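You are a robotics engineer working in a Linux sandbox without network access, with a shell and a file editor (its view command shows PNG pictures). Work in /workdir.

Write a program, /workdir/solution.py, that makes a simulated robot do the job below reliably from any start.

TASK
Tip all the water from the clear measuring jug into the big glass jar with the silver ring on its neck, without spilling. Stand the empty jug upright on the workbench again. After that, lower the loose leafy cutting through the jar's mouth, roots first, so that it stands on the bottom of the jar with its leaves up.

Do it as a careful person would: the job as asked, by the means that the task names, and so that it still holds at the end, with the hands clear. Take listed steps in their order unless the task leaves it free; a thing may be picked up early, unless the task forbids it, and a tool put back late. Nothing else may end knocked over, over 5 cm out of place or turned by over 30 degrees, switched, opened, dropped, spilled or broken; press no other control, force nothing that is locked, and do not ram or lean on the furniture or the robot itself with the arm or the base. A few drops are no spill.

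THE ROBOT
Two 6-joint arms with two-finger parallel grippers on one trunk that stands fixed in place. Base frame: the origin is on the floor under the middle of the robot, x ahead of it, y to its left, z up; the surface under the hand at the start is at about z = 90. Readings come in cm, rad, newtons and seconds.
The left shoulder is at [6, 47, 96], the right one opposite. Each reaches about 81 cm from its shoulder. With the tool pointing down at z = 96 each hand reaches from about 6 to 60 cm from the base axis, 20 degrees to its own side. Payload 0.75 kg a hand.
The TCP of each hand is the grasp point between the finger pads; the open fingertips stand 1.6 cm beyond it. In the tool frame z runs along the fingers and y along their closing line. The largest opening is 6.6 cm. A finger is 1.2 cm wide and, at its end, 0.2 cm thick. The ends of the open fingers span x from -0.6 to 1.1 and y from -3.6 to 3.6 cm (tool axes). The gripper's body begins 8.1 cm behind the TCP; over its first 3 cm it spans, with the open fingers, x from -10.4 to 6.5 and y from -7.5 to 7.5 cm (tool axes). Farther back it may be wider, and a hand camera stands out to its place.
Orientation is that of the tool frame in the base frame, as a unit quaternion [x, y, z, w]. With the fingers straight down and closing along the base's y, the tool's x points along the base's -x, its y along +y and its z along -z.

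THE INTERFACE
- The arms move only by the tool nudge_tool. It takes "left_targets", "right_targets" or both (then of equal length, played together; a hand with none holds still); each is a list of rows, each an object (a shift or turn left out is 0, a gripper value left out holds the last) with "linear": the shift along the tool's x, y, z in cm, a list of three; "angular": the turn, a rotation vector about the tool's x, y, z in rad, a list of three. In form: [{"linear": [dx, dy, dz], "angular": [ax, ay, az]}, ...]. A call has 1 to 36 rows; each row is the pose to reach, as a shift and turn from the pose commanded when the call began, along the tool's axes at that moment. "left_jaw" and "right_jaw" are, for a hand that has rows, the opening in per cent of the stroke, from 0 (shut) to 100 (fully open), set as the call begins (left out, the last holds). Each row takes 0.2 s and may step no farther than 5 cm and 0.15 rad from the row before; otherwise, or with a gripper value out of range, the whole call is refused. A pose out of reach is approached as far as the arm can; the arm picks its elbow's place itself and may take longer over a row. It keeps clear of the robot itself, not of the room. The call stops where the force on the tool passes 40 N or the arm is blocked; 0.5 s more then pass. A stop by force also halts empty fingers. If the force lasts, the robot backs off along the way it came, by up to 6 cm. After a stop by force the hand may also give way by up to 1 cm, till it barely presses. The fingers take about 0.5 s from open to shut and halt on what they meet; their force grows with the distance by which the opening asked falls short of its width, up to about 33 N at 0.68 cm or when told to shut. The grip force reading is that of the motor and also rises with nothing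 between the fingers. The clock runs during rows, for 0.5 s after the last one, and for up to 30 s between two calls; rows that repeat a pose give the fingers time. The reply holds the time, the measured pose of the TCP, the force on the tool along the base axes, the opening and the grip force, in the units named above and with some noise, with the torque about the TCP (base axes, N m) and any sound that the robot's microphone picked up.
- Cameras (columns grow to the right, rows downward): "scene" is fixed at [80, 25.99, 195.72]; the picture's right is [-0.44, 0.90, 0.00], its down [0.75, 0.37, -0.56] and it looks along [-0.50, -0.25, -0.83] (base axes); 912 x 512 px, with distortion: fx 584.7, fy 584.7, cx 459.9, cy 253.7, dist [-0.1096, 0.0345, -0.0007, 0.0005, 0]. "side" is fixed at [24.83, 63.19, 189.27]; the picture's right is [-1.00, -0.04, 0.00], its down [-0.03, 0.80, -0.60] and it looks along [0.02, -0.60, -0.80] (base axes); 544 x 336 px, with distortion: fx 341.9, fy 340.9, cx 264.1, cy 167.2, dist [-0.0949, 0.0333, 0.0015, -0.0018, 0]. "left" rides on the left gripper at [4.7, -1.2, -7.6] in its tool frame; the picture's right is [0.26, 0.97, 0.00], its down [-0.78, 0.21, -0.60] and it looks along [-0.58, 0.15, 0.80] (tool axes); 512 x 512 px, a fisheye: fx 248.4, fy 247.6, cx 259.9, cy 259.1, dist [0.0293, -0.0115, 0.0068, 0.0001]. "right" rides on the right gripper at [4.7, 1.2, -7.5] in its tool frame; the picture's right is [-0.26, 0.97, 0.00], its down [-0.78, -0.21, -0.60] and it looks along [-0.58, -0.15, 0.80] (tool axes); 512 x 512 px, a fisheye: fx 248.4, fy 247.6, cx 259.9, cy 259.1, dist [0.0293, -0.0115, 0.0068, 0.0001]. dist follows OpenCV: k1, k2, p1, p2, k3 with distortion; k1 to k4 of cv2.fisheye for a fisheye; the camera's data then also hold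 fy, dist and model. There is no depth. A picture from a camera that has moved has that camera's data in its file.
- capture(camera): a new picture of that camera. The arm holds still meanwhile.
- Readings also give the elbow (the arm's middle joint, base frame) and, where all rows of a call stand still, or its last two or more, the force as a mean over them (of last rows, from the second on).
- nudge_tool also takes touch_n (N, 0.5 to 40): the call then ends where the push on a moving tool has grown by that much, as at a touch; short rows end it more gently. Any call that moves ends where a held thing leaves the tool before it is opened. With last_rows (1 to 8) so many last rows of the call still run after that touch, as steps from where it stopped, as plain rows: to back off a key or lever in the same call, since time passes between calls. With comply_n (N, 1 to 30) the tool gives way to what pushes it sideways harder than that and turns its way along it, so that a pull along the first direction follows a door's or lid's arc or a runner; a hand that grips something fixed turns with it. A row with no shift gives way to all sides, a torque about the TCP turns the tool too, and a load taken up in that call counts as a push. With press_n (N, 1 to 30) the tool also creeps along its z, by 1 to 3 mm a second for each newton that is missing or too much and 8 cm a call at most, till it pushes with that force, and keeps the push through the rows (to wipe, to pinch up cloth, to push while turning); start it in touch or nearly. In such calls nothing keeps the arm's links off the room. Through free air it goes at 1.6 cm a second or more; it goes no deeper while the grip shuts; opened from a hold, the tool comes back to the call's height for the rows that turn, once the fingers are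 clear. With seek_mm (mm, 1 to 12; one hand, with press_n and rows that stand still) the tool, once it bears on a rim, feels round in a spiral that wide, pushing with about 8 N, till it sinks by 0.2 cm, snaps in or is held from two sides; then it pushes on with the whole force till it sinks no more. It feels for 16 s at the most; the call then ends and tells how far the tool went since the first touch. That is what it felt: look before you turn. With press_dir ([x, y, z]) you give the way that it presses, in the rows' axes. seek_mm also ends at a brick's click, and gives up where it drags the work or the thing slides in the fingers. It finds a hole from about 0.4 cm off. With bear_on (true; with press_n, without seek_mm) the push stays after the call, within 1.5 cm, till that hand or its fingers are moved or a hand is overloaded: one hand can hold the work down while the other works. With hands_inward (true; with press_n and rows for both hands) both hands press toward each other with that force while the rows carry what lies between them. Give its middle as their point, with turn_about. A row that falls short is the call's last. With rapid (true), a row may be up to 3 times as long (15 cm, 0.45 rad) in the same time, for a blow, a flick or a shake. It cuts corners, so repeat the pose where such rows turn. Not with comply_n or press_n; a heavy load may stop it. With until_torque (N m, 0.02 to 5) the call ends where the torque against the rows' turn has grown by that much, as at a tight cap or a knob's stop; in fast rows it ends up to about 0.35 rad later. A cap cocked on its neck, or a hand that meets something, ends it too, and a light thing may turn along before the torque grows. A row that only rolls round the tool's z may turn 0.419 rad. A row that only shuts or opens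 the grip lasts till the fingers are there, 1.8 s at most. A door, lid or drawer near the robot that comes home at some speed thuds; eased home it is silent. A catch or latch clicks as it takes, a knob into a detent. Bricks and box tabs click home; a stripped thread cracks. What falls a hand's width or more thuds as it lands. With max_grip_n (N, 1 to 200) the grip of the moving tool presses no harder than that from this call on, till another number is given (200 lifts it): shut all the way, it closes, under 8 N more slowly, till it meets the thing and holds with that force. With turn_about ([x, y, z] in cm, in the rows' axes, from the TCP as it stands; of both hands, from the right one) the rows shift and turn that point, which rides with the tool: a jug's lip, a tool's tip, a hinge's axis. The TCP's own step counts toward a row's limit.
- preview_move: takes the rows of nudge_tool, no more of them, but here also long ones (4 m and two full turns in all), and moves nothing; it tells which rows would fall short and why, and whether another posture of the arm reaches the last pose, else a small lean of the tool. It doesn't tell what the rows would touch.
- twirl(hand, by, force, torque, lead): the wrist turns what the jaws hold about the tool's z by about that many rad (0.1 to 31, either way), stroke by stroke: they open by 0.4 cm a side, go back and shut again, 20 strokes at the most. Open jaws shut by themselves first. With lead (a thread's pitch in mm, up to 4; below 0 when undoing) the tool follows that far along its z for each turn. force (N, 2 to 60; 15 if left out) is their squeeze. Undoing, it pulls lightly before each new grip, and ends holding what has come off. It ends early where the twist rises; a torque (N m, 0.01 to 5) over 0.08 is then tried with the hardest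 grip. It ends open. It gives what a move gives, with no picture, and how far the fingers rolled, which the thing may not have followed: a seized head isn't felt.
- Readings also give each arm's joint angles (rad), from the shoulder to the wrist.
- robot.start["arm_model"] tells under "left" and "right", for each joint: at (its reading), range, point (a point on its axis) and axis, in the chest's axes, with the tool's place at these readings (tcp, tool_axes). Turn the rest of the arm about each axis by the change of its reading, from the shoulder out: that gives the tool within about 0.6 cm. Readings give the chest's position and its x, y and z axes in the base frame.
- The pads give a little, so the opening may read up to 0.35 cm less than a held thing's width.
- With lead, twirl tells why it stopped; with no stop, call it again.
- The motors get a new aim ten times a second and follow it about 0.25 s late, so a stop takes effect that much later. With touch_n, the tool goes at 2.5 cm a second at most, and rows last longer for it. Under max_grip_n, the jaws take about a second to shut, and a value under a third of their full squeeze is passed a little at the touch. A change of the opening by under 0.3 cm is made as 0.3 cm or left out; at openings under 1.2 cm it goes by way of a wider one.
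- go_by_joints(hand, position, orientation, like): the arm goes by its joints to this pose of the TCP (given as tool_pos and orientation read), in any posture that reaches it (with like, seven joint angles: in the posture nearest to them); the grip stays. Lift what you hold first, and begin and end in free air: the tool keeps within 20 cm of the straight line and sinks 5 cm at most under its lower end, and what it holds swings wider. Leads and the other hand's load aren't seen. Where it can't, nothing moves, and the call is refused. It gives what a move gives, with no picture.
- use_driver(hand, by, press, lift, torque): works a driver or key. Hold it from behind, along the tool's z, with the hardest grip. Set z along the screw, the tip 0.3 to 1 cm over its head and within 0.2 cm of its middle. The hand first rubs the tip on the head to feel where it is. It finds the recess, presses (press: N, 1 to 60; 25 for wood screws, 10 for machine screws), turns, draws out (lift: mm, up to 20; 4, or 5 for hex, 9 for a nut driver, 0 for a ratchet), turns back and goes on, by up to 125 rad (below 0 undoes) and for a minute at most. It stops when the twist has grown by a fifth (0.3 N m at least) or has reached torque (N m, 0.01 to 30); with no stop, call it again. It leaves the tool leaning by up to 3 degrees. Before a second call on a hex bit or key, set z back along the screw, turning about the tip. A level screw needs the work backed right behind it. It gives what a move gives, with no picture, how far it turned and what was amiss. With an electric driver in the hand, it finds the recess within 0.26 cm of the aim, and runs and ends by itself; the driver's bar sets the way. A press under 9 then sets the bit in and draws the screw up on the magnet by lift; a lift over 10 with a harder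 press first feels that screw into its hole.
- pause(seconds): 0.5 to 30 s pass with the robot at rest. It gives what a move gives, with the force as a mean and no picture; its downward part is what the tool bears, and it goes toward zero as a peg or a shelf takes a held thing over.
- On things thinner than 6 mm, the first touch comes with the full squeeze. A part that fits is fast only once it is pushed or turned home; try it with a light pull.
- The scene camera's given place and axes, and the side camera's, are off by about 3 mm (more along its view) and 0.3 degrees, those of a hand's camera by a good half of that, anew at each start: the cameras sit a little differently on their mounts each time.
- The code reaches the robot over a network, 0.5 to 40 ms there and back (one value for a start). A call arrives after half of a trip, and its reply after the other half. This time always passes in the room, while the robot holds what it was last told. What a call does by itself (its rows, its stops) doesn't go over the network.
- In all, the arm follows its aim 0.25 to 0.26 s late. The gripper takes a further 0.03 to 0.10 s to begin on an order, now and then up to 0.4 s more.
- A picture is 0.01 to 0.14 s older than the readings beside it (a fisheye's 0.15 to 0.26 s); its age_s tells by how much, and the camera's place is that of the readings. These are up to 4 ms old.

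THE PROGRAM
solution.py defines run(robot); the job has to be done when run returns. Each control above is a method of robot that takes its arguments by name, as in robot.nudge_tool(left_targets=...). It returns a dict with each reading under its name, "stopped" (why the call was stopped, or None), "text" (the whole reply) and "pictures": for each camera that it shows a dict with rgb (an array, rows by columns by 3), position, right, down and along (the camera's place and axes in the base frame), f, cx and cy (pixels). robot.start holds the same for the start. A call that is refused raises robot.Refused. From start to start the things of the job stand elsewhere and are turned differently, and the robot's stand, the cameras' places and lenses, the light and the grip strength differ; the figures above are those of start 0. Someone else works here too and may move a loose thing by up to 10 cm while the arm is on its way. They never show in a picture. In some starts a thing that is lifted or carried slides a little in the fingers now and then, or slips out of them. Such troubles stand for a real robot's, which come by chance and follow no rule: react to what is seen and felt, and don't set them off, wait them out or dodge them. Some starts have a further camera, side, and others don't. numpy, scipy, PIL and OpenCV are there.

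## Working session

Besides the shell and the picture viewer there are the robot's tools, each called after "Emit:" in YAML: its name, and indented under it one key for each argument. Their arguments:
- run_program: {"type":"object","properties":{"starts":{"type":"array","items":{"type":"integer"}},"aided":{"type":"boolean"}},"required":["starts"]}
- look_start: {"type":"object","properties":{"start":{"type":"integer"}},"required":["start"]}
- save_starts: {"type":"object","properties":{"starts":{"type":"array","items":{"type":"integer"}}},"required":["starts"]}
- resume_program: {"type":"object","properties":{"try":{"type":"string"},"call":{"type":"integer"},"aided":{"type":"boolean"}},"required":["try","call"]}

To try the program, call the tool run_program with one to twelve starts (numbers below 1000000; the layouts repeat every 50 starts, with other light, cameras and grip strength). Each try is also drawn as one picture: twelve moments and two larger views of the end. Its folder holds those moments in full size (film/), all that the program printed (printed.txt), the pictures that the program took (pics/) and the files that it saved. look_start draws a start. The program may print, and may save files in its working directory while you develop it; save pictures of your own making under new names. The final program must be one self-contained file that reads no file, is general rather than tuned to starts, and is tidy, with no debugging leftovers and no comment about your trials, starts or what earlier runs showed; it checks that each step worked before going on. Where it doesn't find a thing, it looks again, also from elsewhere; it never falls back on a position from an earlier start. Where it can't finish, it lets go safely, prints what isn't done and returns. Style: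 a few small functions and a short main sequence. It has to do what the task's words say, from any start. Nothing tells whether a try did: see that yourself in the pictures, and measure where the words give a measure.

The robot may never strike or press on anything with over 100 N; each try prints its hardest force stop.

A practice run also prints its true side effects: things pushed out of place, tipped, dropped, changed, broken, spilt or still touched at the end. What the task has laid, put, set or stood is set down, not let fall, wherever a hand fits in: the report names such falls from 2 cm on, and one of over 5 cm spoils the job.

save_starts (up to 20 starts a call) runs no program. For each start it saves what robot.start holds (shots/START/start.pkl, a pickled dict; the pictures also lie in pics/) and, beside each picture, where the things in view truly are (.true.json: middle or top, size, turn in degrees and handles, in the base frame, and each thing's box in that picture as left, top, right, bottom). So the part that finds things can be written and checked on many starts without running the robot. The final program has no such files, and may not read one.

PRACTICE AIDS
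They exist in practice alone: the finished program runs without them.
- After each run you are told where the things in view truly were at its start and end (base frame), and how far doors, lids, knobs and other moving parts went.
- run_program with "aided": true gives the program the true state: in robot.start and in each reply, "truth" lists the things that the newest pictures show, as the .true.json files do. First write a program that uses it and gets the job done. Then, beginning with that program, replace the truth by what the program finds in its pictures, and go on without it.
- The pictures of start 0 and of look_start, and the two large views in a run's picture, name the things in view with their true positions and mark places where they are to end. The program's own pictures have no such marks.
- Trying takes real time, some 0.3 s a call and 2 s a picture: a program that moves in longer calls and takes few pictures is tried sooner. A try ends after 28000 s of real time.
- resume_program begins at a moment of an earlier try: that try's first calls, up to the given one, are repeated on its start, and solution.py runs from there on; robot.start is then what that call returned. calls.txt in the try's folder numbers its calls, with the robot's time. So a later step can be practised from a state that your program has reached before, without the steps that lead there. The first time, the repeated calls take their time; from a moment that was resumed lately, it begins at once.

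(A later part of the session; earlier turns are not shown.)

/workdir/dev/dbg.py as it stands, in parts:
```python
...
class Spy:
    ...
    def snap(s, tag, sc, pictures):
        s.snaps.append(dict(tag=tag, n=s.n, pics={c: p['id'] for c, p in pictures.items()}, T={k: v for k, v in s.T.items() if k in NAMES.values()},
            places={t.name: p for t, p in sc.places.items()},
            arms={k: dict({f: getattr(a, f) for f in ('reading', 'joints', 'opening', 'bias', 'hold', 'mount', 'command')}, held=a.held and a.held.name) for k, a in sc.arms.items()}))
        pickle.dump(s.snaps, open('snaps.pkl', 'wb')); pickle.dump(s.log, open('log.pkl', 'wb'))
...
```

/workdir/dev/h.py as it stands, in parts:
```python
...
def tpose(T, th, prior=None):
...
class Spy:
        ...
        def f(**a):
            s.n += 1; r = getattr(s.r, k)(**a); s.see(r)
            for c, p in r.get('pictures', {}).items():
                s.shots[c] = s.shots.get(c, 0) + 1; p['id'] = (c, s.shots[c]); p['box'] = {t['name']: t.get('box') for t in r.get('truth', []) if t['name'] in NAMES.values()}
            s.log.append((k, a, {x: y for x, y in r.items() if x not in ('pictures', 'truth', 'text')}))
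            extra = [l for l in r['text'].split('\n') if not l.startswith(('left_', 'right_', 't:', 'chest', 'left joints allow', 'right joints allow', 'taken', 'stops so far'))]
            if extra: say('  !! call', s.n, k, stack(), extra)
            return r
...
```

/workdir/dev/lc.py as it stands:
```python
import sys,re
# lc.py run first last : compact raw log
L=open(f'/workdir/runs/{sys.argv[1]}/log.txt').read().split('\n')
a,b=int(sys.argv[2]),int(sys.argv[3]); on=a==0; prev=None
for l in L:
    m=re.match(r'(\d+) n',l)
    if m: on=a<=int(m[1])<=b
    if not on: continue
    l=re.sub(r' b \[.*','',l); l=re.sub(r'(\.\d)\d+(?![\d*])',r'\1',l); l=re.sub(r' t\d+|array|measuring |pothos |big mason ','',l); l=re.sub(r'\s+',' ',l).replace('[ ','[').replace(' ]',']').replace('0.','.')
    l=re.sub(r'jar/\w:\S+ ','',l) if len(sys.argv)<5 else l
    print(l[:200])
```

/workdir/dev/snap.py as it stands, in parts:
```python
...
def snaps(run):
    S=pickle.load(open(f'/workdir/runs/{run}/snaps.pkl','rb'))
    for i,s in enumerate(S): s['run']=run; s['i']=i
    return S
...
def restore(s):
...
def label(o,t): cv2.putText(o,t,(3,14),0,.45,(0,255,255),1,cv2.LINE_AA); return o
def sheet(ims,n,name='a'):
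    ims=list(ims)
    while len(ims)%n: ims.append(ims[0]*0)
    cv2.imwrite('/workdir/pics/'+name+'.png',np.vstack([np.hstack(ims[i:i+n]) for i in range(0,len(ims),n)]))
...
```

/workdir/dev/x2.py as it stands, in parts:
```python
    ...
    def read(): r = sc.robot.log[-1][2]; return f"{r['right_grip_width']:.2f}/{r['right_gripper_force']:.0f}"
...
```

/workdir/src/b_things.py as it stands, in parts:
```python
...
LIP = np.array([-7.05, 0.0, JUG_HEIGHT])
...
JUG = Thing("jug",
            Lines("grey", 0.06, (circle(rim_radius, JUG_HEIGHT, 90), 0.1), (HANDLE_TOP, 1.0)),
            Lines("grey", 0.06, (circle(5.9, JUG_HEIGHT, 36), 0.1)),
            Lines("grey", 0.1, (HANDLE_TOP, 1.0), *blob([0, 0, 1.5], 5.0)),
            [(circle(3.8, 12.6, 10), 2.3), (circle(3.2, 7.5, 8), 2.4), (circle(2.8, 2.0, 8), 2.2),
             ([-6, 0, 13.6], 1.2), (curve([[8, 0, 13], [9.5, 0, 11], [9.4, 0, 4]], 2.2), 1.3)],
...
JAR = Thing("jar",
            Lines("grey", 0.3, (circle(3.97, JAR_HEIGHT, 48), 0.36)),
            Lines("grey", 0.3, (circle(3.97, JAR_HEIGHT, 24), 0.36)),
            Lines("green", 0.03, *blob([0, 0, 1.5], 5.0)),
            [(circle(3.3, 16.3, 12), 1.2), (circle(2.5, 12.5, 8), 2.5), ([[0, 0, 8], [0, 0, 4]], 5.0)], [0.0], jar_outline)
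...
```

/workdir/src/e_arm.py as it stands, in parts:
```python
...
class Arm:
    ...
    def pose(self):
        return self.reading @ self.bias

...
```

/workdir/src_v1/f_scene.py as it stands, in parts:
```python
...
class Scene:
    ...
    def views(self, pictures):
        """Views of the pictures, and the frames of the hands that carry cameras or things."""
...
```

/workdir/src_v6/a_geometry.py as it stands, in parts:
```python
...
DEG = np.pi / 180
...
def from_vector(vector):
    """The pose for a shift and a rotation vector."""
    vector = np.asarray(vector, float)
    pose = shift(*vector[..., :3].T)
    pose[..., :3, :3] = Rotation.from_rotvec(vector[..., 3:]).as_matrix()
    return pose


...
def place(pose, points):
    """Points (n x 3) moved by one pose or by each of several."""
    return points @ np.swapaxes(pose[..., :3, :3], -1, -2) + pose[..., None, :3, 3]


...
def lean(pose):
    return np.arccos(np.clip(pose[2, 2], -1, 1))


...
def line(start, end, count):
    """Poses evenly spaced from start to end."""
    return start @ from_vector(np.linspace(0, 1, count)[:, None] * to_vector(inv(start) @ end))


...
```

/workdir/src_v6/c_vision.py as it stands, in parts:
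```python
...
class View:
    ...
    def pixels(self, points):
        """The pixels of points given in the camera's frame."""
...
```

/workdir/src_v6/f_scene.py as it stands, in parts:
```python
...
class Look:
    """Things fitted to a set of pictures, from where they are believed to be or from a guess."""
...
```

Emit:
run_program:
  starts: [50,52,54,56,57,59,60,61,63,76]
  aided: true

```text
start 50: the program ran to its end; ended at 570 s after 341 calls; force stops 0; side effects: none; picture: runs/025_start50/film.png
truly, at the start (base frame, cm): measuring jug middle [28.3, 35.7, 97.2], turned 92.0 degrees; big mason jar middle [38.8, 9.8, 98.7], turned 108.0 degrees; workbench top top [58.5, -18.0, 90.0], turned -90.0 degrees; pothos cutting middle [30.7, -32.5, 103.9], turned 47.0 degrees; mason jar top [38.8, 9.8, 90.4], turned 108.0 degrees; bottle opener middle [35.5, 60.4, 90.6], turned -146.0 degrees; 4 mm heat-shrink tube middle [50.8, 57.6, 90.7], turned -90.0 degrees; 4 mm heat-shrink tube middle [51.0, 57.4, 90.4], turned -90.0 degrees; key ring middle [38.7, 62.5, 90.3], turned to -0.5 degrees (shut -5.0, open 150.0); 4 mm heat-shrink tube middle [51.0, 58.1, 90.7], turned -90.0 degrees; 4 mm heat-shrink tube middle [51.1, 58.5, 90.7], turned -90.0 degrees; 4 mm heat-shrink tube middle [51.0, 58.9, 90.7], turned -90.0 degrees; case clip middle [47.8, 62.1, 91.3], turned to -0.0 degrees (shut 0.0, open 90.0); 4 mm heat-shrink tube middle [51.1, 59.3, 90.7], turned -90.0 degrees; 4 mm heat-shrink tube middle [51.0, 59.7, 90.7], turned -90.0 degrees; 9 mm heat-shrink tube middle [56.2, 57.9, 90.6], turned -90.0 degrees
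truly, at the end (base frame, cm): measuring jug middle [26.9, 34.7, 97.2], turned 131.0 degrees; big mason jar middle [38.8, 9.8, 98.7], turned 108.0 degrees; workbench top top [58.5, -18.0, 90.0], turned -90.0 degrees; pothos cutting middle [36.8, 5.4, 104.3], turned 43.0 degrees; mason jar top [38.8, 9.8, 90.4], turned 108.0 degrees; jar ring middle [38.8, 9.8, 106.6], turned 108.0 degrees; pliers middle [51.4, -44.1, 90.8], turned -90.0 degrees; bottle opener middle [35.5, 60.4, 90.6], turned -146.0 degrees; second drone motor middle [51.7, -26.2, 91.9], turned to -0.0 degrees (shut 0.0, open 360.0)
truly, parts that move: key ring turns from -5 (shut) to 150 (open) degrees: -0.5 at the start, -0.5 to -0.5 on the way, -0.5 at the end; case clip turns from 0 (shut) to 90 (open) degrees: -0 at the start, -0 to -0 on the way, -0 at the end; second drone motor turns from 0 (shut) to 360 (open) degrees: -0 at the start, -0 to -0 on the way, -0 at the end; kitchen scale tare button slides from 0 (shut) to 2 (open) mm: -0 at the start, -0 to -0 on the way, -0 at the end; second drone motor turns from 0 (shut) to 360 (open) degrees: -0 at the start, -0 to -0 on the way, -0 at the end; second drone motor turns from 0 (shut) to 360 (open) degrees: -0 at the start, -0 to -0 on the way, -0 at the end; second drone motor turns from 0 (shut) to 360 (open) degrees: -0 at the start, -0 to -0 on the way, -0 at the end

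start 52: the program ran to its end; ended at 478 s after 249 calls; force stops 0; side effects: none; picture: runs/025_start52/film.png
truly, at the start (base frame, cm): measuring jug middle [40.3, 26.0, 97.2], turned 155.0 degrees; big mason jar middle [35.1, 1.1, 98.7], turned 119.0 degrees; workbench top top [63.5, -23.0, 90.0], turned -90.0 degrees; pothos cutting middle [39.2, -17.2, 103.9], turned 134.0 degrees; mason jar top [35.1, 1.1, 90.4], turned 119.0 degrees; bottle opener middle [40.5, 55.4, 90.6], turned -146.0 degrees; case clip middle [52.8, 57.1, 91.3], turned to -0.0 degrees (shut 0.0, open 90.0); pliers middle [56.4, -49.1, 90.8], turned -90.0 degrees; second drone motor middle [56.7, -31.2, 91.9], turned to -0.0 degrees (shut 0.0, open 360.0); 9 mm heat-shrink tube middle [61.2, 52.9, 90.6], turned -90.0 degrees; 9 mm heat-shrink tube middle [61.1, 53.9, 90.6], turned -90.0 degrees; 9 mm heat-shrink tube middle [61.1, 54.9, 90.6], turned -90.0 degrees; 9 mm heat-shrink tube middle [61.2, 55.9, 90.6], turned -90.0 degrees; 9 mm heat-shrink tube middle [61.2, 56.9, 90.6], turned -90.0 degrees; 9 mm heat-shrink tube middle [61.2, 57.9, 90.6], turned -90.0 degrees; 9 mm heat-shrink tube middle [61.1, 59.6, 90.6], turned -90.0 degrees
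truly, at the end (base frame, cm): measuring jug middle [40.5, 25.9, 97.2], turned 155.0 degrees; big mason jar middle [35.1, 1.1, 98.7], turned 119.0 degrees; workbench top top [63.5, -23.0, 90.0], turned -90.0 degrees; pothos cutting middle [36.5, 5.3, 104.3], turned -132.0 degrees; mason jar top [35.1, 1.1, 90.4], turned 119.0 degrees; jar ring middle [35.1, 1.1, 106.6], turned 119.0 degrees; bottle opener middle [40.5, 55.4, 90.6], turned -146.0 degrees
truly, parts that move: case clip turns from 0 (shut) to 90 (open) degrees: -0 at the start, -0 to -0 on the way, -0 at the end; second drone motor turns from 0 (shut) to 360 (open) degrees: -0 at the start, -0 to -0 on the way, -0 at the end; key ring turns from -5 (shut) to 150 (open) degrees: -0.5 at the start, -0.5 to -0.5 on the way, -0.5 at the end; kitchen scale tare button slides from 0 (shut) to 2 (open) mm: -0 at the start, -0 to -0 on the way, -0 at the end; second drone motor turns from 0 (shut) to 360 (open) degrees: -0 at the start, -0 to -0 on the way, -0 at the end; second drone motor turns from 0 (shut) to 360 (open) degrees: -0 at the start, -0 to -0 on the way, -0 at the end

start 54: the program ran to its end; ended at 469 s after 257 calls; force stops 0; side effects: none; picture: runs/025_start54/film.png
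truly, at the start (base frame, cm): measuring jug middle [46.6, 26.8, 97.2], turned -92.0 degrees; big mason jar middle [40.5, -2.7, 98.7], turned 100.0 degrees; workbench top top [68.5, -28.0, 90.0], turned -90.0 degrees; pothos cutting middle [41.1, -38.7, 103.9], turned 164.0 degrees; mason jar top [40.5, -2.7, 90.4], turned 100.0 degrees; bottle opener middle [45.5, 50.4, 90.6], turned -146.0 degrees; case clip middle [57.8, 52.1, 91.3], turned to -0.0 degrees (shut 0.0, open 90.0); pliers middle [61.4, -54.1, 90.8], turned -90.0 degrees; second drone motor middle [61.7, -36.2, 91.9], turned to -0.0 degrees (shut 0.0, open 360.0); 9 mm heat-shrink tube middle [66.1, 48.9, 90.6], turned -90.0 degrees; 9 mm heat-shrink tube middle [66.1, 49.9, 90.6], turned -90.0 degrees; 9 mm heat-shrink tube middle [66.2, 47.9, 90.6], turned -90.0 degrees; 9 mm heat-shrink tube middle [66.2, 50.9, 90.6], turned -90.0 degrees; 9 mm heat-shrink tube middle [66.2, 51.9, 90.6], turned -90.0 degrees; 9 mm heat-shrink tube middle [66.2, 52.9, 90.6], turned -90.0 degrees; 9 mm heat-shrink tube middle [66.1, 54.6, 90.6], turned -90.0 degrees
truly, at the end (base frame, cm): measuring jug middle [47.2, 26.6, 97.2], turned -96.0 degrees; big mason jar middle [40.5, -2.7, 98.7], turned 100.0 degrees; workbench top top [68.5, -28.0, 90.0], turned -90.0 degrees; pothos cutting middle [44.1, 0.7, 104.3], turned -161.0 degrees; mason jar top [40.5, -2.7, 90.4], turned 100.0 degrees; jar ring middle [40.5, -2.7, 106.6], turned 100.0 degrees
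truly, parts that move: case clip turns from 0 (shut) to 90 (open) degrees: -0 at the start, -0 to -0 on the way, -0 at the end; second drone motor turns from 0 (shut) to 360 (open) degrees: -0 at the start, -0 to -0 on the way, -0 at the end; kitchen scale tare button slides from 0 (shut) to 2 (open) mm: -0 at the start, -0 to -0 on the way, -0 at the end; second drone motor turns from 0 (shut) to 360 (open) degrees: -0 at the start, -0 to -0 on the way, -0 at the end; second drone motor turns from 0 (shut) to 360 (open) degrees: -0 at the start, -0 to -0 on the way, -0 at the end

start 56: the program ran to its end; ended at 394 s after 250 calls; force stops 0; side effects: none; picture: runs/025_start56/film.png
truly, at the start (base frame, cm): measuring jug middle [44.2, 21.7, 97.2], turned -69.0 degrees; big mason jar middle [36.7, -2.8, 98.7], turned 142.0 degrees; workbench top top [63.5, -23.0, 90.0], turned -90.0 degrees; pothos cutting middle [42.9, -19.8, 103.9], turned 170.0 degrees; mason jar top [36.7, -2.8, 90.4], turned 142.0 degrees; bottle opener middle [40.5, 55.4, 90.6], turned -146.0 degrees; key ring middle [43.7, 57.5, 90.3], turned to -0.5 degrees (shut -5.0, open 150.0); case clip middle [52.8, 57.1, 91.3], turned to -0.0 degrees (shut 0.0, open 90.0); pliers middle [56.4, -49.1, 90.8], turned -90.0 degrees; second drone motor middle [56.7, -31.2, 91.9], turned to -0.0 degrees (shut 0.0, open 360.0); 9 mm heat-shrink tube middle [61.2, 52.9, 90.6], turned -90.0 degrees; 9 mm heat-shrink tube middle [61.1, 53.9, 90.6], turned -90.0 degrees; 9 mm heat-shrink tube middle [61.1, 54.9, 90.6], turned -90.0 degrees; 9 mm heat-shrink tube middle [61.2, 55.9, 90.6], turned -90.0 degrees; 9 mm heat-shrink tube middle [61.2, 56.9, 90.6], turned -90.0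 degrees; 9 mm heat-shrink tube middle [61.2, 57.9, 90.6], turned -90.0 degrees
truly, at the end (base frame, cm): measuring jug middle [44.2, 22.0, 97.2], turned -63.0 degrees; big mason jar middle [36.7, -2.8, 98.7], turned 142.0 degrees; workbench top top [63.5, -23.0, 90.0], turned -90.0 degrees; pothos cutting middle [39.3, 1.4, 104.3], turned -152.0 degrees; mason jar top [36.7, -2.8, 90.4], turned 142.0 degrees; jar ring middle [36.7, -2.8, 106.6], turned 142.0 degrees; bottle opener middle [40.5, 55.4, 90.6], turned -146.0 degrees
truly, parts that move: key ring turns from -5 (shut) to 150 (open) degrees: -0.5 at the start, -0.5 to -0.5 on the way, -0.5 at the end; case clip turns from 0 (shut) to 90 (open) degrees: -0 at the start, -0 to -0 on the way, -0 at the end; second drone motor turns from 0 (shut) to 360 (open) degrees: -0 at the start, -0 to -0 on the way, -0 at the end; kitchen scale tare button slides from 0 (shut) to 2 (open) mm: -0 at the start, -0 to -0 on the way, -0 at the end; second drone motor turns from 0 (shut) to 360 (open) degrees: -0 at the start, -0 to -0 on the way, -0 at the end; second drone motor turns from 0 (shut) to 360 (open) degrees: -0 at the start, -0 to -0 on the way, -0 at the end

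start 57: the program ran to its end; ended at 404 s after 279 calls; force stops 0; side effects: none; picture: runs/025_start57/film.png
truly, at the start (base frame, cm): measuring jug middle [33.7, 24.4, 97.2], turned -178.0 degrees; big mason jar middle [43.3, 2.6, 98.7], turned 167.0 degrees; workbench top top [58.5, -23.0, 90.0], turned -90.0 degrees; pothos cutting middle [34.2, -35.6, 103.9], turned 67.0 degrees; mason jar top [43.3, 2.6, 90.4], turned 167.0 degrees; bottle opener middle [35.5, 55.4, 90.6], turned -146.0 degrees; key ring middle [38.7, 57.5, 90.3], turned to -0.5 degrees (shut -5.0, open 150.0); case clip middle [47.8, 57.1, 91.3], turned to -0.0 degrees (shut 0.0, open 90.0); pliers middle [51.4, -49.1, 90.8], turned -90.0 degrees; 4 mm heat-shrink tube middle [50.8, 52.6, 90.7], turned -90.0 degrees; 4 mm heat-shrink tube middle [51.0, 53.1, 90.7], turned -90.0 degrees; 4 mm heat-shrink tube middle [51.1, 53.5, 90.7], turned -90.0 degrees; 4 mm heat-shrink tube middle [51.0, 53.9, 90.7], turned -90.0 degrees; 4 mm heat-shrink tube middle [51.1, 54.3, 90.7], turned -90.0 degrees; 4 mm heat-shrink tube middle [51.0, 54.7, 90.7], turned -90.0 degrees; 4 mm heat-shrink tube middle [50.9, 55.1, 90.7], turned -89.0 degrees
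truly, at the end (base frame, cm): measuring jug middle [32.9, 24.8, 97.2], turned 177.0 degrees; big mason jar middle [43.3, 2.6, 98.7], turned 167.0 degrees; workbench top top [58.5, -23.0, 90.0], turned -90.0 degrees; pothos cutting middle [48.1, 1.0, 104.3], turned 138.0 degrees; mason jar top [43.3, 2.6, 90.4], turned 167.0 degrees; bottle opener middle [35.5, 55.4, 90.6], turned -146.0 degrees; key ring middle [38.7, 57.5, 90.3], turned to -0.5 degrees (shut -5.0, open 150.0); second drone motor middle [51.7, -31.2, 91.9], turned to -0.0 degrees (shut 0.0, open 360.0); jar ring middle [43.3, 2.6, 106.6], turned 167.0 degrees; pliers middle [51.4, -49.1, 90.8], turned -90.0 degrees
truly, parts that move: key ring turns from -5 (shut) to 150 (open) degrees: -0.5 at the start, -0.5 to -0.5 on the way, -0.5 at the end; case clip turns from 0 (shut) to 90 (open) degrees: -0 at the start, -0 to -0 on the way, -0 at the end; second drone motor turns from 0 (shut) to 360 (open) degrees: -0 at the start, -0 to -0 on the way, -0 at the end; kitchen scale tare button slides from 0 (shut) to 2 (open) mm: -0 at the start, -0 to -0 on the way, -0 at the end; second drone motor turns from 0 (shut) to 360 (open) degrees: -0 at the start, -0 to -0 on the way, -0 at the end; second drone motor turns from 0 (shut) to 360 (open) degrees: -0 at the start, -0 to -0 on the way, -0 at the end; second drone motor turns from 0 (shut) to 360 (open) degrees: -0 at the start, -0 to -0 on the way, -0 at the end

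start 59: the program ran to its end; ended at 489 s after 291 calls; force stops 0; side effects: none; picture: runs/025_start59/film.png
truly, at the start (base frame, cm): measuring jug middle [37.1, 33.8, 97.2], turned -5.0 degrees; big mason jar middle [42.6, 18.0, 98.7], turned -31.0 degrees; workbench top top [58.5, -13.0, 90.0], turned -90.0 degrees; pothos cutting middle [31.6, -17.2, 103.9], turned -80.0 degrees; mason jar top [42.6, 18.0, 90.4], turned -31.0 degrees; bottle opener middle [35.5, 65.4, 90.6], turned -146.0 degrees; jar ring middle [42.6, 18.0, 106.6], turned -31.0 degrees; key ring middle [38.7, 67.5, 90.3], turned to -0.5 degrees (shut -5.0, open 150.0); pliers middle [51.4, -39.1, 90.8], turned -90.0 degrees; kitchen scale tare button middle [53.9, 36.5, 91.9], slid to -0.0 (shut 0.0, open 0.2); sponge middle [58.0, -48.5, 91.6]; 9 mm heat-shrink tube middle [53.5, 31.7, 90.4], turned -85.0 degrees; 9 mm heat-shrink tube middle [54.7, 30.0, 90.4], turned -93.0 degrees; 9 mm heat-shrink tube middle [56.2, 62.9, 90.6], turned -90.0 degrees; 9 mm heat-shrink tube middle [56.1, 63.9, 90.6], turned -90.0 degrees; 9 mm heat-shrink tube middle [56.1, 64.9, 90.6], turned -90.0 degrees
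truly, at the end (base frame, cm): measuring jug middle [37.6, 33.5, 97.2], turned -1.0 degrees; big mason jar middle [42.6, 18.0, 98.7], turned -31.0 degrees; workbench top top [58.5, -13.0, 90.0], turned -90.0 degrees; pothos cutting middle [47.4, 18.7, 104.3], turned 165.0 degrees; mason jar top [42.6, 18.0, 90.4], turned -31.0 degrees; jar ring middle [42.6, 18.0, 106.6], turned -31.0 degrees; pliers middle [51.4, -39.1, 90.8], turned -90.0 degrees
truly, parts that move: key ring turns from -5 (shut) to 150 (open) degrees: -0.5 at the start, -0.5 to -0.5 on the way, -0.5 at the end; kitchen scale tare button slides from 0 (shut) to 2 (open) mm: -0 at the start, -0 to -0 on the way, -0 at the end; second drone motor turns from 0 (shut) to 360 (open) degrees: -0 at the start, -0 to -0 on the way, -0 at the end; battery tin latch turns from 0 (shut) to 100 (open) degrees: -0 at the start, -0 to -0 on the way, -0 at the end; second drone motor turns from 0 (shut) to 360 (open) degrees: -0 at the start, -0 to -0 on the way, -0 at the end; second drone motor turns from 0 (shut) to 360 (open) degrees: -0 at the start, -0 to -0 on the way, -0 at the end; second drone motor turns from 0 (shut) to 360 (open) degrees: -0 at the start, -0 to -0 on the way, -0 at the end; second drone motor turns from 0 (shut) to 360 (open) degrees: -0 at the start, -0 to -0 on the way, -0 at the end

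start 60: the program ran to its end; ended at 400 s after 251 calls; force stops 0; side effects: none; picture: runs/025_start60/film.png
truly, at the start (base frame, cm): measuring jug middle [47.8, 29.0, 97.2], turned -128.0 degrees; big mason jar middle [39.8, 5.3, 98.7], turned 172.0 degrees; workbench top top [68.5, -18.0, 90.0], turned -90.0 degrees; pothos cutting middle [39.6, -33.4, 103.9], turned 103.0 degrees; mason jar top [39.8, 5.3, 90.4], turned 172.0 degrees; bottle opener middle [45.5, 60.4, 90.6], turned -146.0 degrees; case clip middle [57.8, 62.1, 91.3], turned to -0.0 degrees (shut 0.0, open 90.0); pliers middle [61.4, -44.1, 90.8], turned -90.0 degrees; jar ring middle [39.8, 5.3, 106.6], turned 172.0 degrees; kitchen scale tare button middle [63.9, 31.5, 91.9], slid to -0.0 (shut 0.0, open 0.2); second drone motor middle [61.7, -26.2, 91.9], turned to -0.0 degrees (shut 0.0, open 360.0)
truly, at the end (base frame, cm): measuring jug middle [47.6, 28.9, 97.2], turned -126.0 degrees; big mason jar middle [39.8, 5.3, 98.7], turned 172.0 degrees; workbench top top [68.5, -18.0, 90.0], turned -90.0 degrees; pothos cutting middle [44.3, 7.9, 104.4], turned -176.0 degrees; mason jar top [39.8, 5.3, 90.4], turned 172.0 degrees; jar ring middle [39.8, 5.3, 106.6], turned 172.0 degrees
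truly, parts that move: case clip turns from 0 (shut) to 90 (open) degrees: -0 at the start, -0 to -0 on the way, -0 at the end; kitchen scale tare button slides from 0 (shut) to 2 (open) mm: -0 at the start, -0 to -0 on the way, -0 at the end; second drone motor turns from 0 (shut) to 360 (open) degrees: -0 at the start, -0 to -0 on the way, -0 at the end; second drone motor turns from 0 (shut) to 360 (open) degrees: -0 at the start, -0 to -0 on the way, -0 at the end; second drone motor turns from 0 (shut) to 360 (open) degrees: -0 at the start, -0 to -0 on the way, -0 at the end

start 61: the program ran to its end; ended at 407 s after 258 calls; force stops 0; side effects: none; picture: runs/025_start61/film.png
truly, at the start (base frame, cm): measuring jug middle [34.3, 34.5, 97.2], turned -55.0 degrees; big mason jar middle [34.8, 3.4, 98.7], turned 56.0 degrees; workbench top top [58.5, -18.0, 90.0], turned -90.0 degrees; pothos cutting middle [29.4, -13.2, 103.9], turned -23.0 degrees; mason jar top [34.8, 3.4, 90.4], turned 56.0 degrees; bottle opener middle [35.5, 60.4, 90.6], turned -146.0 degrees; pliers middle [51.4, -44.1, 90.8], turned -90.0 degrees; case clip middle [47.8, 62.1, 91.3], turned to -0.0 degrees (shut 0.0, open 90.0); kitchen scale tare button middle [53.9, 31.5, 91.9], slid to -0.0 (shut 0.0, open 0.2); sponge middle [58.0, -53.5, 91.6]; 9 mm heat-shrink tube middle [56.2, 57.9, 90.6], turned -90.0 degrees; second drone motor middle [51.7, -26.2, 91.9], turned to -0.0 degrees (shut 0.0, open 360.0); 9 mm heat-shrink tube middle [56.1, 58.9, 90.6], turned -90.0 degrees; 9 mm heat-shrink tube middle [56.1, 59.9, 90.6], turned -90.0 degrees; 9 mm heat-shrink tube middle [56.2, 60.9, 90.6], turned -90.0 degrees; 9 mm heat-shrink tube middle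 [56.2, 61.9, 90.6], turned -90.0 degrees
truly, at the end (base frame, cm): measuring jug middle [34.4, 34.4, 97.2], turned -58.0 degrees; big mason jar middle [34.8, 3.4, 98.7], turned 56.0 degrees; workbench top top [58.5, -18.0, 90.0], turned -90.0 degrees; pothos cutting middle [31.7, 6.5, 104.3], turned -67.0 degrees; jar ring middle [34.8, 3.4, 106.6], turned 56.0 degrees; bottle opener middle [35.5, 60.4, 90.6], turned -146.0 degrees; pliers middle [51.4, -44.1, 90.8], turned -90.0 degrees; second drone motor middle [51.7, -26.2, 91.9], turned to -0.0 degrees (shut 0.0, open 360.0)
truly, parts that move: case clip turns from 0 (shut) to 90 (open) degrees: -0 at the start, -0 to -0 on the way, -0 at the end; kitchen scale tare button slides from 0 (shut) to 2 (open) mm: -0 at the start, -0 to -0 on the way, -0 at the end; second drone motor turns from 0 (shut) to 360 (open) degrees: -0 at the start, -0 to -0 on the way, -0 at the end; second drone motor turns from 0 (shut) to 360 (open) degrees: -0 at the start, -0 to -0 on the way, -0 at the end; second drone motor turns from 0 (shut) to 360 (open) degrees: -0 at the start, -0 to -0 on the way, -0 at the end; second drone motor turns from 0 (shut) to 360 (open) degrees: -0 at the start, -0 to -0 on the way, -0 at the end; second drone motor turns from 0 (shut) to 360 (open) degrees: -0 at the start, -0 to -0 on the way, -0 at the end

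start 63: the program ran to its end; ended at 423 s after 255 calls; force stops 0; side effects: spilled 9 ml or g; something was spilt; picture: runs/025_start63/film.png
truly, at the start (base frame, cm): measuring jug middle [38.0, 30.2, 97.2], turned 6.0 degrees; big mason jar middle [43.8, 6.5, 98.7], turned -80.0 degrees; workbench top top [63.5, -18.0, 90.0], turned -90.0 degrees; pothos cutting middle [41.0, -23.0, 103.9], turned -47.0 degrees; mason jar top [43.8, 6.5, 90.4], turned -80.0 degrees; bottle opener middle [40.5, 60.4, 90.6], turned -146.0 degrees; pliers middle [56.4, -44.1, 90.8], turned -90.0 degrees; case clip middle [52.8, 62.1, 91.3], turned to -0.0 degrees (shut 0.0, open 90.0); kitchen scale tare button middle [58.9, 31.5, 91.9], slid to -0.0 (shut 0.0, open 0.2); second drone motor middle [56.7, -26.2, 91.9], turned to -0.0 degrees (shut 0.0, open 360.0); sponge middle [63.0, -53.5, 91.6]; 9 mm heat-shrink tube middle [61.2, 57.9, 90.6], turned -90.0 degrees; 9 mm heat-shrink tube middle [61.1, 58.9, 90.6], turned -90.0 degrees; 9 mm heat-shrink tube middle [61.1, 59.9, 90.6], turned -90.0 degrees; 9 mm heat-shrink tube middle [61.2, 60.9, 90.6], turned -90.0 degrees; 9 mm heat-shrink tube middle [61.2, 61.9, 90.6], turned -90.0 degrees
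truly, at the end (base frame, cm): measuring jug middle [37.5, 29.6, 97.2], turned 3.0 degrees; big mason jar middle [43.8, 6.5, 98.7], turned -80.0 degrees; workbench top top [63.5, -18.0, 90.0], turned -90.0 degrees; pothos cutting middle [41.9, 11.0, 104.3], turned -95.0 degrees; mason jar top [43.8, 6.5, 90.4], turned -80.0 degrees; jar ring middle [43.8, 6.5, 106.6], turned -80.0 degrees; bottle opener middle [40.5, 60.4, 90.6], turned -146.0 degrees
truly, parts that move: case clip turns from 0 (shut) to 90 (open) degrees: -0 at the start, -0 to -0 on the way, -0 at the end; kitchen scale tare button slides from 0 (shut) to 2 (open) mm: -0 at the start, -0 to -0 on the way, -0 at the end; second drone motor turns from 0 (shut) to 360 (open) degrees: -0 at the start, -0 to -0 on the way, -0 at the end; second drone motor turns from 0 (shut) to 360 (open) degrees: -0 at the start, -0 to -0 on the way, -0 at the end; second drone motor turns from 0 (shut) to 360 (open) degrees: -0 at the start, -0 to -0 on the way, -0 at the end; second drone motor turns from 0 (shut) to 360 (open) degrees: -0 at the start, -0 to -0 on the way, -0 at the end; fan rotor turns from 0 (shut) to 360 (open) degrees: -0 at the start, -0 to -0 on the way, -0 at the end

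start 76: the program ran to its end; ended at 530 s after 302 calls; force stops 0; side effects: none; picture: runs/025_start76/film.png
truly, at the start (base frame, cm): measuring jug middle [44.5, 25.8, 97.2], turned -176.0 degrees; big mason jar middle [55.9, -3.5, 98.7], turned -79.0 degrees; workbench top top [73.5, -23.0, 90.0], turned -90.0 degrees; pothos cutting middle [55.5, -21.0, 103.9], turned -71.0 degrees; mason jar top [55.9, -3.5, 90.4], turned -79.0 degrees; bottle opener middle [50.5, 55.4, 90.6], turned -146.0 degrees; key ring middle [53.7, 57.5, 90.3], turned to -0.5 degrees (shut -5.0, open 150.0); case clip middle [62.8, 57.1, 91.3], turned to -0.0 degrees (shut 0.0, open 90.0); pliers middle [66.4, -49.1, 90.8], turned -90.0 degrees; 4 mm heat-shrink tube middle [65.8, 52.6, 90.7], turned -90.0 degrees; 4 mm heat-shrink tube middle [66.0, 53.1, 90.7], turned -90.0 degrees; 4 mm heat-shrink tube middle [66.1, 53.5, 90.7], turned -90.0 degrees; 4 mm heat-shrink tube middle [66.0, 53.9, 90.7], turned -90.0 degrees; 4 mm heat-shrink tube middle [66.0, 54.7, 90.7], turned -90.0 degrees; 4 mm heat-shrink tube middle [65.8, 55.5, 90.7], turned -90.0 degrees; 4 mm heat-shrink tube middle [65.9, 55.1, 90.7], turned -89.0 degrees
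truly, at the end (base frame, cm): measuring jug middle [44.6, 15.7, 97.2], turned -172.0 degrees; big mason jar middle [55.8, -3.5, 98.7], turned -79.0 degrees; workbench top top [73.5, -23.0, 90.0], turned -90.0 degrees; pothos cutting middle [52.6, 0.6, 104.3], turned -69.0 degrees; mason jar top [55.8, -3.5, 90.4], turned -79.0 degrees
truly, parts that move: key ring turns from -5 (shut) to 150 (open) degrees: -0.5 at the start, -0.5 to -0.5 on the way, -0.5 at the end; case clip turns from 0 (shut) to 90 (open) degrees: -0 at the start, -0 to -0 on the way, -0 at the end; kitchen scale tare button slides from 0 (shut) to 2 (open) mm: -0 at the start, -0 to -0 on the way, -0 at the end; second drone motor turns from 0 (shut) to 360 (open) degrees: -0 at the start, -0 to -0 on the way, -0 at the end; second drone motor turns from 0 (shut) to 360 (open) degrees: -0 at the start, -0 to -0 on the way, -0 at the end; second drone motor turns from 0 (shut) to 360 (open) degrees: -0 at the start, -0 to -0 on the way, -0 at the end; second drone motor turns from 0 (shut) to 360 (open) degrees: -0 at the start, -0 to -0 on the way, -0 at the end; second drone motor turns from 0 (shut) to 360 (open) degrees: -0 at the start, -0 to -0 on the way, -0 at the end
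```

```bash
cd /workdir && python dev/lc.py 025_start63 0 16; python dev/lg.py 025 30 | grep "^025\|  pour\|PRINT" | cut -c1-200
```

```text
0 n8 pour>survey ev 5.4 | err [-.8 .1 -. -.7] jar [-.8 .1]
0 n8 pour>survey jug/s:.86*1.0 jug/l:.74*1.0 jug/r:.66*1.0 ev 4.1 | err [-.3 .1 -.0 -.1] jar [-.2 .0]
0 n8 pour>survey cut/s:.87*.7 cut/l:.78*1.0 cut/r:.97*.9 ev 3.7 | err [-.3 -.1 -.0 .6] jar [-.3 .0]
 plan jug .6 ('left', ([9.5 , .6 , 9.4]), 35, 54)
1 n14 pour>fetch>grip jug/s:.83*1.0 jug/l:.89*.5 jug/r:.63*1.0 ev 2.8 | err [-.4 .1 . -.8] jar [-.2 .1]
2 n20 pour>fetch>grip jug/s:.82*1.0 jug/l:.83*.3 jug/r:.69*1.0 ev 2.7 | err [-.1 -.0 -.0 -1.2] jar [-. -.1]
3 n26 pour>fetch>grip jug/s:.84*1.0 jug/l:.89*.3 jug/r:.73*1.0 ev 2.7 | err [-.0 -.1 -.0 -1.3] jar [.1 -.2]
4 n32 pour>fetch>grip jug/s:.85*1.0 jug/l:.89*.3 jug/r:.81*1.0 ev 2.8 | err [-.1 -.0 .0 -1.4] jar [.0 -.1]
5 n41 pour>fetch jug/s:.77*1.0 jug/l:.83*.2 jug/r:.66*1.0 ev 2.6 | tilt 5 true [-14.8 23.9 19.0] err [.2 -.3 .1] was [.7 -1.1 1.4] rot [3. 2. -.] w .8
 plan jug .8 ('left', ([9.5, .2, 8.7]), 35, 58)
6 n48 pour>fetch jug/s:.82*1.0 jug/l:.91*.2 jug/r:.64*1.0 ev 2.6 | tilt 6 true [-14.6 23.6 19.4] err [-.0 .1 -.1] was [-.1 .1 .0] rot [-1. . -1.] w .8
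7 n53 pour>fetch jug/s:.78*.9 jug/l:.73*.2 jug/r:.64*1.0 ev 2.0 | tilt 6 true [-4.2 17.6 2.2] err [-.1 .5 -.2] was [.1 -.0 .0] rot [-1. . -3.] w .8
7 n53 pour>fetch jug/s:.76*1.0 jug/l:.69*.2 jug/r:.10*1.0 ev 1.2 | tilt 6 true [-4.2 17.6 2.2] err [-.2 .3 .0] was [-.0 .2 -.2] rot [-. . -3.] w .8
8 n58 pour>fetch jug/s:.70*.9 jug/l:.72*.2 jug/r:.67*.9 ev 1.3 | tilt 12 true [5.2 7.3 19.7] err [-.1 -.0 -.0] was [-.7 .0 .2] rot [1. -. -1.] w .8
9 n65 pour jug/s:.83*.9 jug/l:.90*.2 jug/r:.64*1.0 ev 1.7 | tilt 23 true [3.8 5.3 21.2] err [-.1 .0 -.1] was [.0 -.0 -.0] rot [1. . -.] w .8
10 n72 pour jug/s:.81*.7 jug/l:.81*.2 jug/r:.63*.9 ev 1.4 | tilt 34 true [2.6 3.4 21.6] err [-.4 -. -.0] was [-.3 .0 -.2] rot [-. . -1.] w .8
11 n79 pour jug/s:.76*.6 jug/l:.86*.2 jug/r:.66*.9 ev 1.4 | tilt 47 true [1.5 1.6 21.8] err [-.0 .3 -.2] was [-.6 -.1 -.0] rot [1. -1. -1.] w .8
12 n86 pour jug/s:.57*.5 jug/l:.91*.2 jug/r:.71*.8 ev 1.3 | tilt 57 true [.6 .3 2.8] err [-.2 1.0 -.6] was [.1 .2 -.2] rot [1. -3. -5.] w .8
13 n93 pour jug/s:.80*.5 jug/l:.83*.2 jug/r:.79*.9 ev 1.5 | tilt 67 true [.7 -.1 2.8] err [.0 .2 -.2] was [-.4 1.4 -.7] rot [-3. 1. 1.] w .8
13 n93 pour jug/s:.74*.6 jug/l:.72*.2 jug/r:.78*.9 ev 1.5 | tilt 67 true [.4 .0 2.8] err [.2 .1 -.1] was [.4 -.0 -.2] rot [-. . .] w .8
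14 n100 pour jug/s:.70*.6 jug/l:.81*.2 jug/r:.64*.9 ev 1.4 | tilt 82 true [.5 .8 19.9] err [.2 .1 -.2] was [.1 .3 -.1] rot [1. -1. .] w .7
15 n109 pour jug/s:.46*.7 jug/l:.65*.2 jug/r:.67*.9 ev 1.0 | tilt 101 true [.3 .7 19.9] err [-.4 -.2 1.6] was [-.2 -.4 -.1] rot [1. -3. -.] w .7
16 n121 stand_jug>put_back jug/s:.88*1.0 jug/l:.76*.2 jug/r:.62*1.0 ev 2.5 | tilt 2 true [-16.6 22.6 18.2] err [.1 .4 -.3] was [1.4 .2 -.9] rot [-1. . -1.] w .7
 release jug est z -.3 true .0 tilt 0 Fz [-.4, 3.9, -.1, -2.1, 1.9, 4.6, 4.2, 5.4, 7.6, 6.4]
025_start50 end 341 t 570.4 real 1402 [([2
  pour 48:2.0/3.6 60:1.1/3.3 60:1.1/3.3 70:0.9/2.5 84:1.1/2.5 102:1.2/2.5 maxerr 0.5 | plant 0.7/20.8 0.5/19.1 1.1/18.0 0.1/16.2 0.3/13.4 0.6/6.8
025_start52 end 249 t 477.9 real 1290 [([4
  pour 46:2.1/4.8 46:2.1/4.8 58:1.1/3.9 69:1.1/3.2 86:1.9/2.5 104:1.7/2.6 maxerr 0.7 | plant 1.2/20.9 0.2/18.8 0.3/18.3 0.2/16.2 0.2/13.6 0.0/6.9
025_start54 end 257 t 469.4 real 1309 [([4
  pour 47:1.8/4.5 58:0.8/4.0 70:0.9/2.9 81:0.9/3.1 101:0.9/2.7 maxerr 0.5 | plant 0.6/20.2 0.1/18.8 0.1/18.3 0.1/16.4 0.2/13.5 0.4/7.1
025_start56 end 250 t 394.2 real 1062 [([4
  pour 47:1.9/4.6 58:0.8/4.1 71:1.0/3.2 82:0.9/2.8 103:0.9/2.6 maxerr 0.5 | plant 0.9/19.9 0.5/18.7 0.4/18.2 0.2/16.4 0.5/13.6 0.3/7.9
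025_start57 end 279 t 403.9 real 1098 [([3
  pour 45:1.2/3.5 57:0.6/2.8 69:0.8/2.2 82:1.0/2.1 100:0.9/2.2 maxerr 0.6 | plant 0.9/20.2 0.3/18.5 0.1/18.4 0.5/17.4 0.5/22.0 0.8/19.5 0.1/18.2 0.5/16.6 0.6/14.0 0.9/7.5
025_start59 end 291 t 488.7 real 1288 [([3
  pour 47:2.0/4.3 59:1.2/3.7 71:1.3/3.0 88:1.6/1.2 105:1.1/1.2 maxerr 0.8 | plant 0.3/21.0 0.1/19.6 0.4/18.1 0.1/16.8 0.2/13.6 0.2/7.1
025_start60 end 251 t 400.1 real 1055 [([4
  pour 45:1.9/3.7 57:1.2/3.2 70:1.4/2.7 83:1.3/1.8 103:1.2/1.5 maxerr 0.4 | plant 1.2/19.7 0.1/18.9 0.2/18.4 0.3/16.7 0.1/13.8 0.2/8.1
025_start61 end 258 t 406.9 real 1069 [([3
  pour 46:2.0/4.5 56:0.8/4.2 70:1.0/2.5 88:2.2/1.3 103:1.0/2.0 maxerr 0.7 | plant 0.2/19.6 0.2/19.4 0.2/18.2 0.2/16.6 0.1/13.7 0.7/6.4
025_start63 end 255 t 423.1 real 1182 [([3
  pour 47:2.2/4.4 57:0.7/3.5 67:0.8/3.5 67:0.4/3.4 82:1.0/2.6 101:0.9/2.5 maxerr 1.1 | plant 0.9/22.1 0.1/18.9 0.3/18.4 0.3/16.6 0.2/13.4 0.7/6.6
025_start76 end 302 t 530.2 real 1341 [([4
  pour 46:2.0/3.3 58:1.6/3.3 68:1.0/3.5 68:1.3/3.5 84:1.4/3.3 104:0.8/1.6 maxerr 0.9 | plant 1.1/19.9 0.3/18.5 0.5/18.2 0.2/16.8 0.5/13.3 0.5/7.1
```

```bash
cd /workdir && sed -i "s/.replace('0.','.')/; l=re.sub(r'(?<![\\\\d])0\\\\.(?=\\\\d)','.',l)/" dev/lc.py && tail -3 dev/lc.py && cat > /tmp/a.py <<'EOF'
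exec(open('/workdir/dev/snap.py').read())
run='025_start63'; S=snaps(run); ims=[]
for c,size,pt in ('scene',110,[0,0,13]),('right',110,[0,0,14]):
  for i in (10,11,12,13,14):
    sc,P=restore(S[i]); L=Look(sc,P,[]); v=L.views[c]
    u=v.pixels(place(inv(v.frame.pose()),(sc.places[JAR][:3,3]+pt)[None]))[0]
    k=310/(size*1.2); M=np.array([[k,0,-(u[0]-size*.6)*k],[0,k,-(u[1]-size*.7)*k]])
    ims.append(label(np.clip(cv2.warpAffine(np.ascontiguousarray(P[c]['rgb'][...,::-1]),M,(310,380),flags=cv2.INTER_CUBIC)*1.3,0,255).astype(np.uint8),f'{i} {c} {S[i]["T"]["measuring jug"]["tilt"]}'))
sheet(ims,5)
EOF
python /tmp/a.py
```

```text
    l=re.sub(r' b \[.*','',l); l=re.sub(r'(\.\d)\d+(?![\d*])',r'\1',l); l=re.sub(r' t\d+|array|measuring |pothos |big mason ','',l); l=re.sub(r'\s+',' ',l).replace('[ ','[').replace(' ]',']'); l=re.sub(r'(?<![\d])0\.(?=\d)','.',l)
    l=re.sub(r'jar/\w:\S+ ','',l) if len(sys.argv)<5 else l
    print(l[:200])
```

View /workdir/pics/a.png

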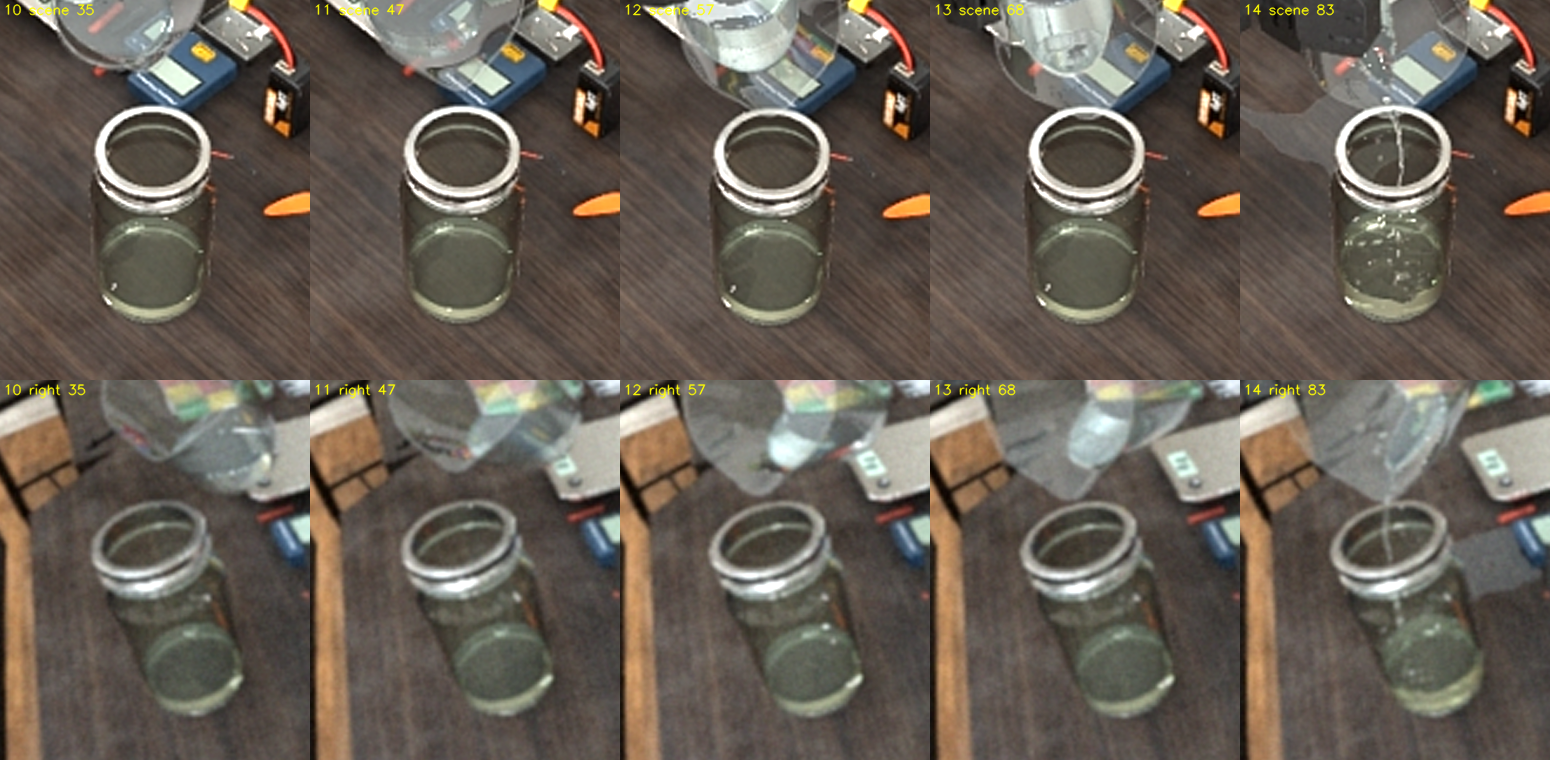

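```bash
cd /workdir && cat > dev/lip.py <<'EOF'
exec(open('/workdir/dev/snap.py').read())
# lip.py run... : lip (back, lateral, above) at every call from tilt 55 on, carried from the true pose at the neighbouring looks
def track(run):
    S=snaps(run); log=pickle.load(open(f'/workdir/runs/{run}/log.pkl','rb')); out=[]
    P=[s for s in S if s['tag']=='pour' and any(a['held']=='jug' for a in s['arms'].values())]
    side=[k for k,a in P[0]['arms'].items() if a['held']][0]
    rd=lambda r: from_vector(np.r_[r[side+'_tool_pos'],Rotation.from_quat(r[side+'_orientation']).as_rotvec()])
    H=[]
    for s in P:
        a=s['arms'][side]; tr=tpose(s['T'],JUG,a['reading']@a['bias']@a['hold']); H.append((s['n'],inv(a['reading'])@tr,tpose(s['T'],JAR)))
    for (n0,h0,j),(n1,h1,_) in zip(H,H[1:]):
        idx=[i for i in range(n0,n1) if log[i][0]=='nudge_tool']
        for k,i in enumerate(idx):
            p=rd(log[i][2])@line(h0,h1,len(idx)+1)[k+1]; lip=place(p,LIP[None])[0]-j[:3,3]; b=np.arctan2(-p[1,2],-p[0,2])
            out.append((i+1,log[i][2]['t'],lean(p)/DEG,lip[0]*np.cos(b)+lip[1]*np.sin(b),-lip[0]*np.sin(b)+lip[1]*np.cos(b),lip[2]-17.4,np.arcsin(p[2,1])/DEG))
    return np.array(out)
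if __name__=='__main__':
  for run in sorted(f.split('/')[-2] for a in sys.argv[1:] for f in _g.glob(f'/workdir/runs/{a}*/snaps.pkl')):
    print(run[4:],' '.join('%.0f°(%.1f,%.1f,%.1f,r%.0f)'%tuple(r[2:]) for r in track(run) if 63<r[2]<96))
EOF
python dev/lip.py 025
```

```text
start50 66°(0.9,-0.2,2.8,r-1) 70°(0.9,-0.2,2.5,r-0) 76°(1.0,-0.3,2.5,r-1) 80°(0.9,-0.6,2.4,r-2) 84°(0.9,-0.5,2.5,r-1) 86°(1.1,-0.5,2.2,r-1) 90°(1.1,-0.4,2.3,r-2) 94°(1.2,-0.4,2.3,r-1)
start52 65°(0.9,0.2,3.0,r1) 69°(1.1,0.4,3.2,r2) 78°(1.7,-0.5,2.2,r-0) 82°(1.8,-0.5,2.2,r-0) 86°(1.8,-0.6,2.5,r-1) 88°(1.6,-0.6,2.2,r-1) 92°(1.1,-0.5,2.2,r-1) 96°(1.5,-0.7,2.6,r-1)
start54 65°(1.0,0.5,2.9,r3) 69°(0.9,0.4,2.9,r3) 73°(1.0,-0.2,2.5,r1) 77°(1.1,0.1,2.8,r1) 81°(0.9,0.0,3.1,r1) 85°(1.2,0.1,3.5,r2) 89°(1.1,0.2,3.6,r2) 93°(1.0,0.4,2.9,r2)
start56 67°(1.0,-0.3,2.9,r-1) 71°(0.9,-0.4,3.2,r1) 75°(1.1,0.4,0.6,r0) 79°(0.9,0.3,1.9,r1) 82°(0.9,0.3,2.7,r1) 86°(1.1,-0.1,4.1,r3) 91°(0.9,0.4,3.0,r2) 95°(1.0,0.3,2.3,r1)
start57 64°(1.0,0.4,2.7,r1) 69°(0.8,0.2,2.2,r0) 74°(1.1,0.6,2.0,r1) 77°(0.9,0.6,2.1,r1) 82°(0.9,0.5,2.1,r1) 84°(1.1,0.3,2.3,r-0) 88°(1.3,0.5,2.4,r-0) 92°(0.9,0.5,2.3,r-1) 96°(0.9,0.5,2.2,r-1)
start59 67°(1.1,-0.6,3.1,r-2) 71°(1.1,-0.7,3.0,r-3) 79°(1.4,-0.2,1.4,r-0) 83°(1.6,0.2,1.0,r1) 88°(1.7,0.2,1.2,r1) 89°(0.9,0.6,1.0,r3) 93°(0.9,0.6,1.1,r3)
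start60 65°(1.2,0.3,2.6,r1) 70°(1.4,0.1,2.7,r1) 75°(1.3,-0.3,2.5,r1) 79°(1.3,0.1,1.7,r-0) 83°(1.2,0.0,1.9,r-0) 87°(1.2,0.2,1.7,r-0) 91°(1.0,0.3,2.0,r0) 94°(1.1,0.3,2.0,r1)
start61 66°(0.8,-0.4,3.1,r-1) 70°(0.8,-0.7,2.5,r-2) 79°(1.8,-0.1,2.0,r0) 83°(2.0,-0.2,1.6,r-0) 88°(2.1,-0.1,1.3,r-1) 87°(1.2,0.4,2.1,r0) 90°(0.8,0.2,1.9,r-0) 95°(1.0,0.3,2.1,r0)
start63 63°(0.1,-0.8,2.7,r-4) 67°(0.3,-0.7,3.4,r-5) 74°(1.0,0.4,4.1,r-1) 77°(0.6,-0.0,2.5,r1) 82°(1.0,0.0,2.5,r0) 84°(0.8,0.1,2.8,r-0) 89°(0.7,0.2,2.3,r0) 93°(0.7,0.1,2.5,r0)
start76 65°(1.3,-0.3,3.8,r-3) 68°(1.0,-0.2,3.4,r-3) 76°(1.2,0.3,1.6,r0) 80°(1.1,0.2,2.4,r0) 84°(1.4,-0.3,3.3,r-1) 88°(0.8,0.3,2.6,r-0) 92°(0.9,0.0,1.7,r1) 96°(1.0,0.2,1.7,r1)
```

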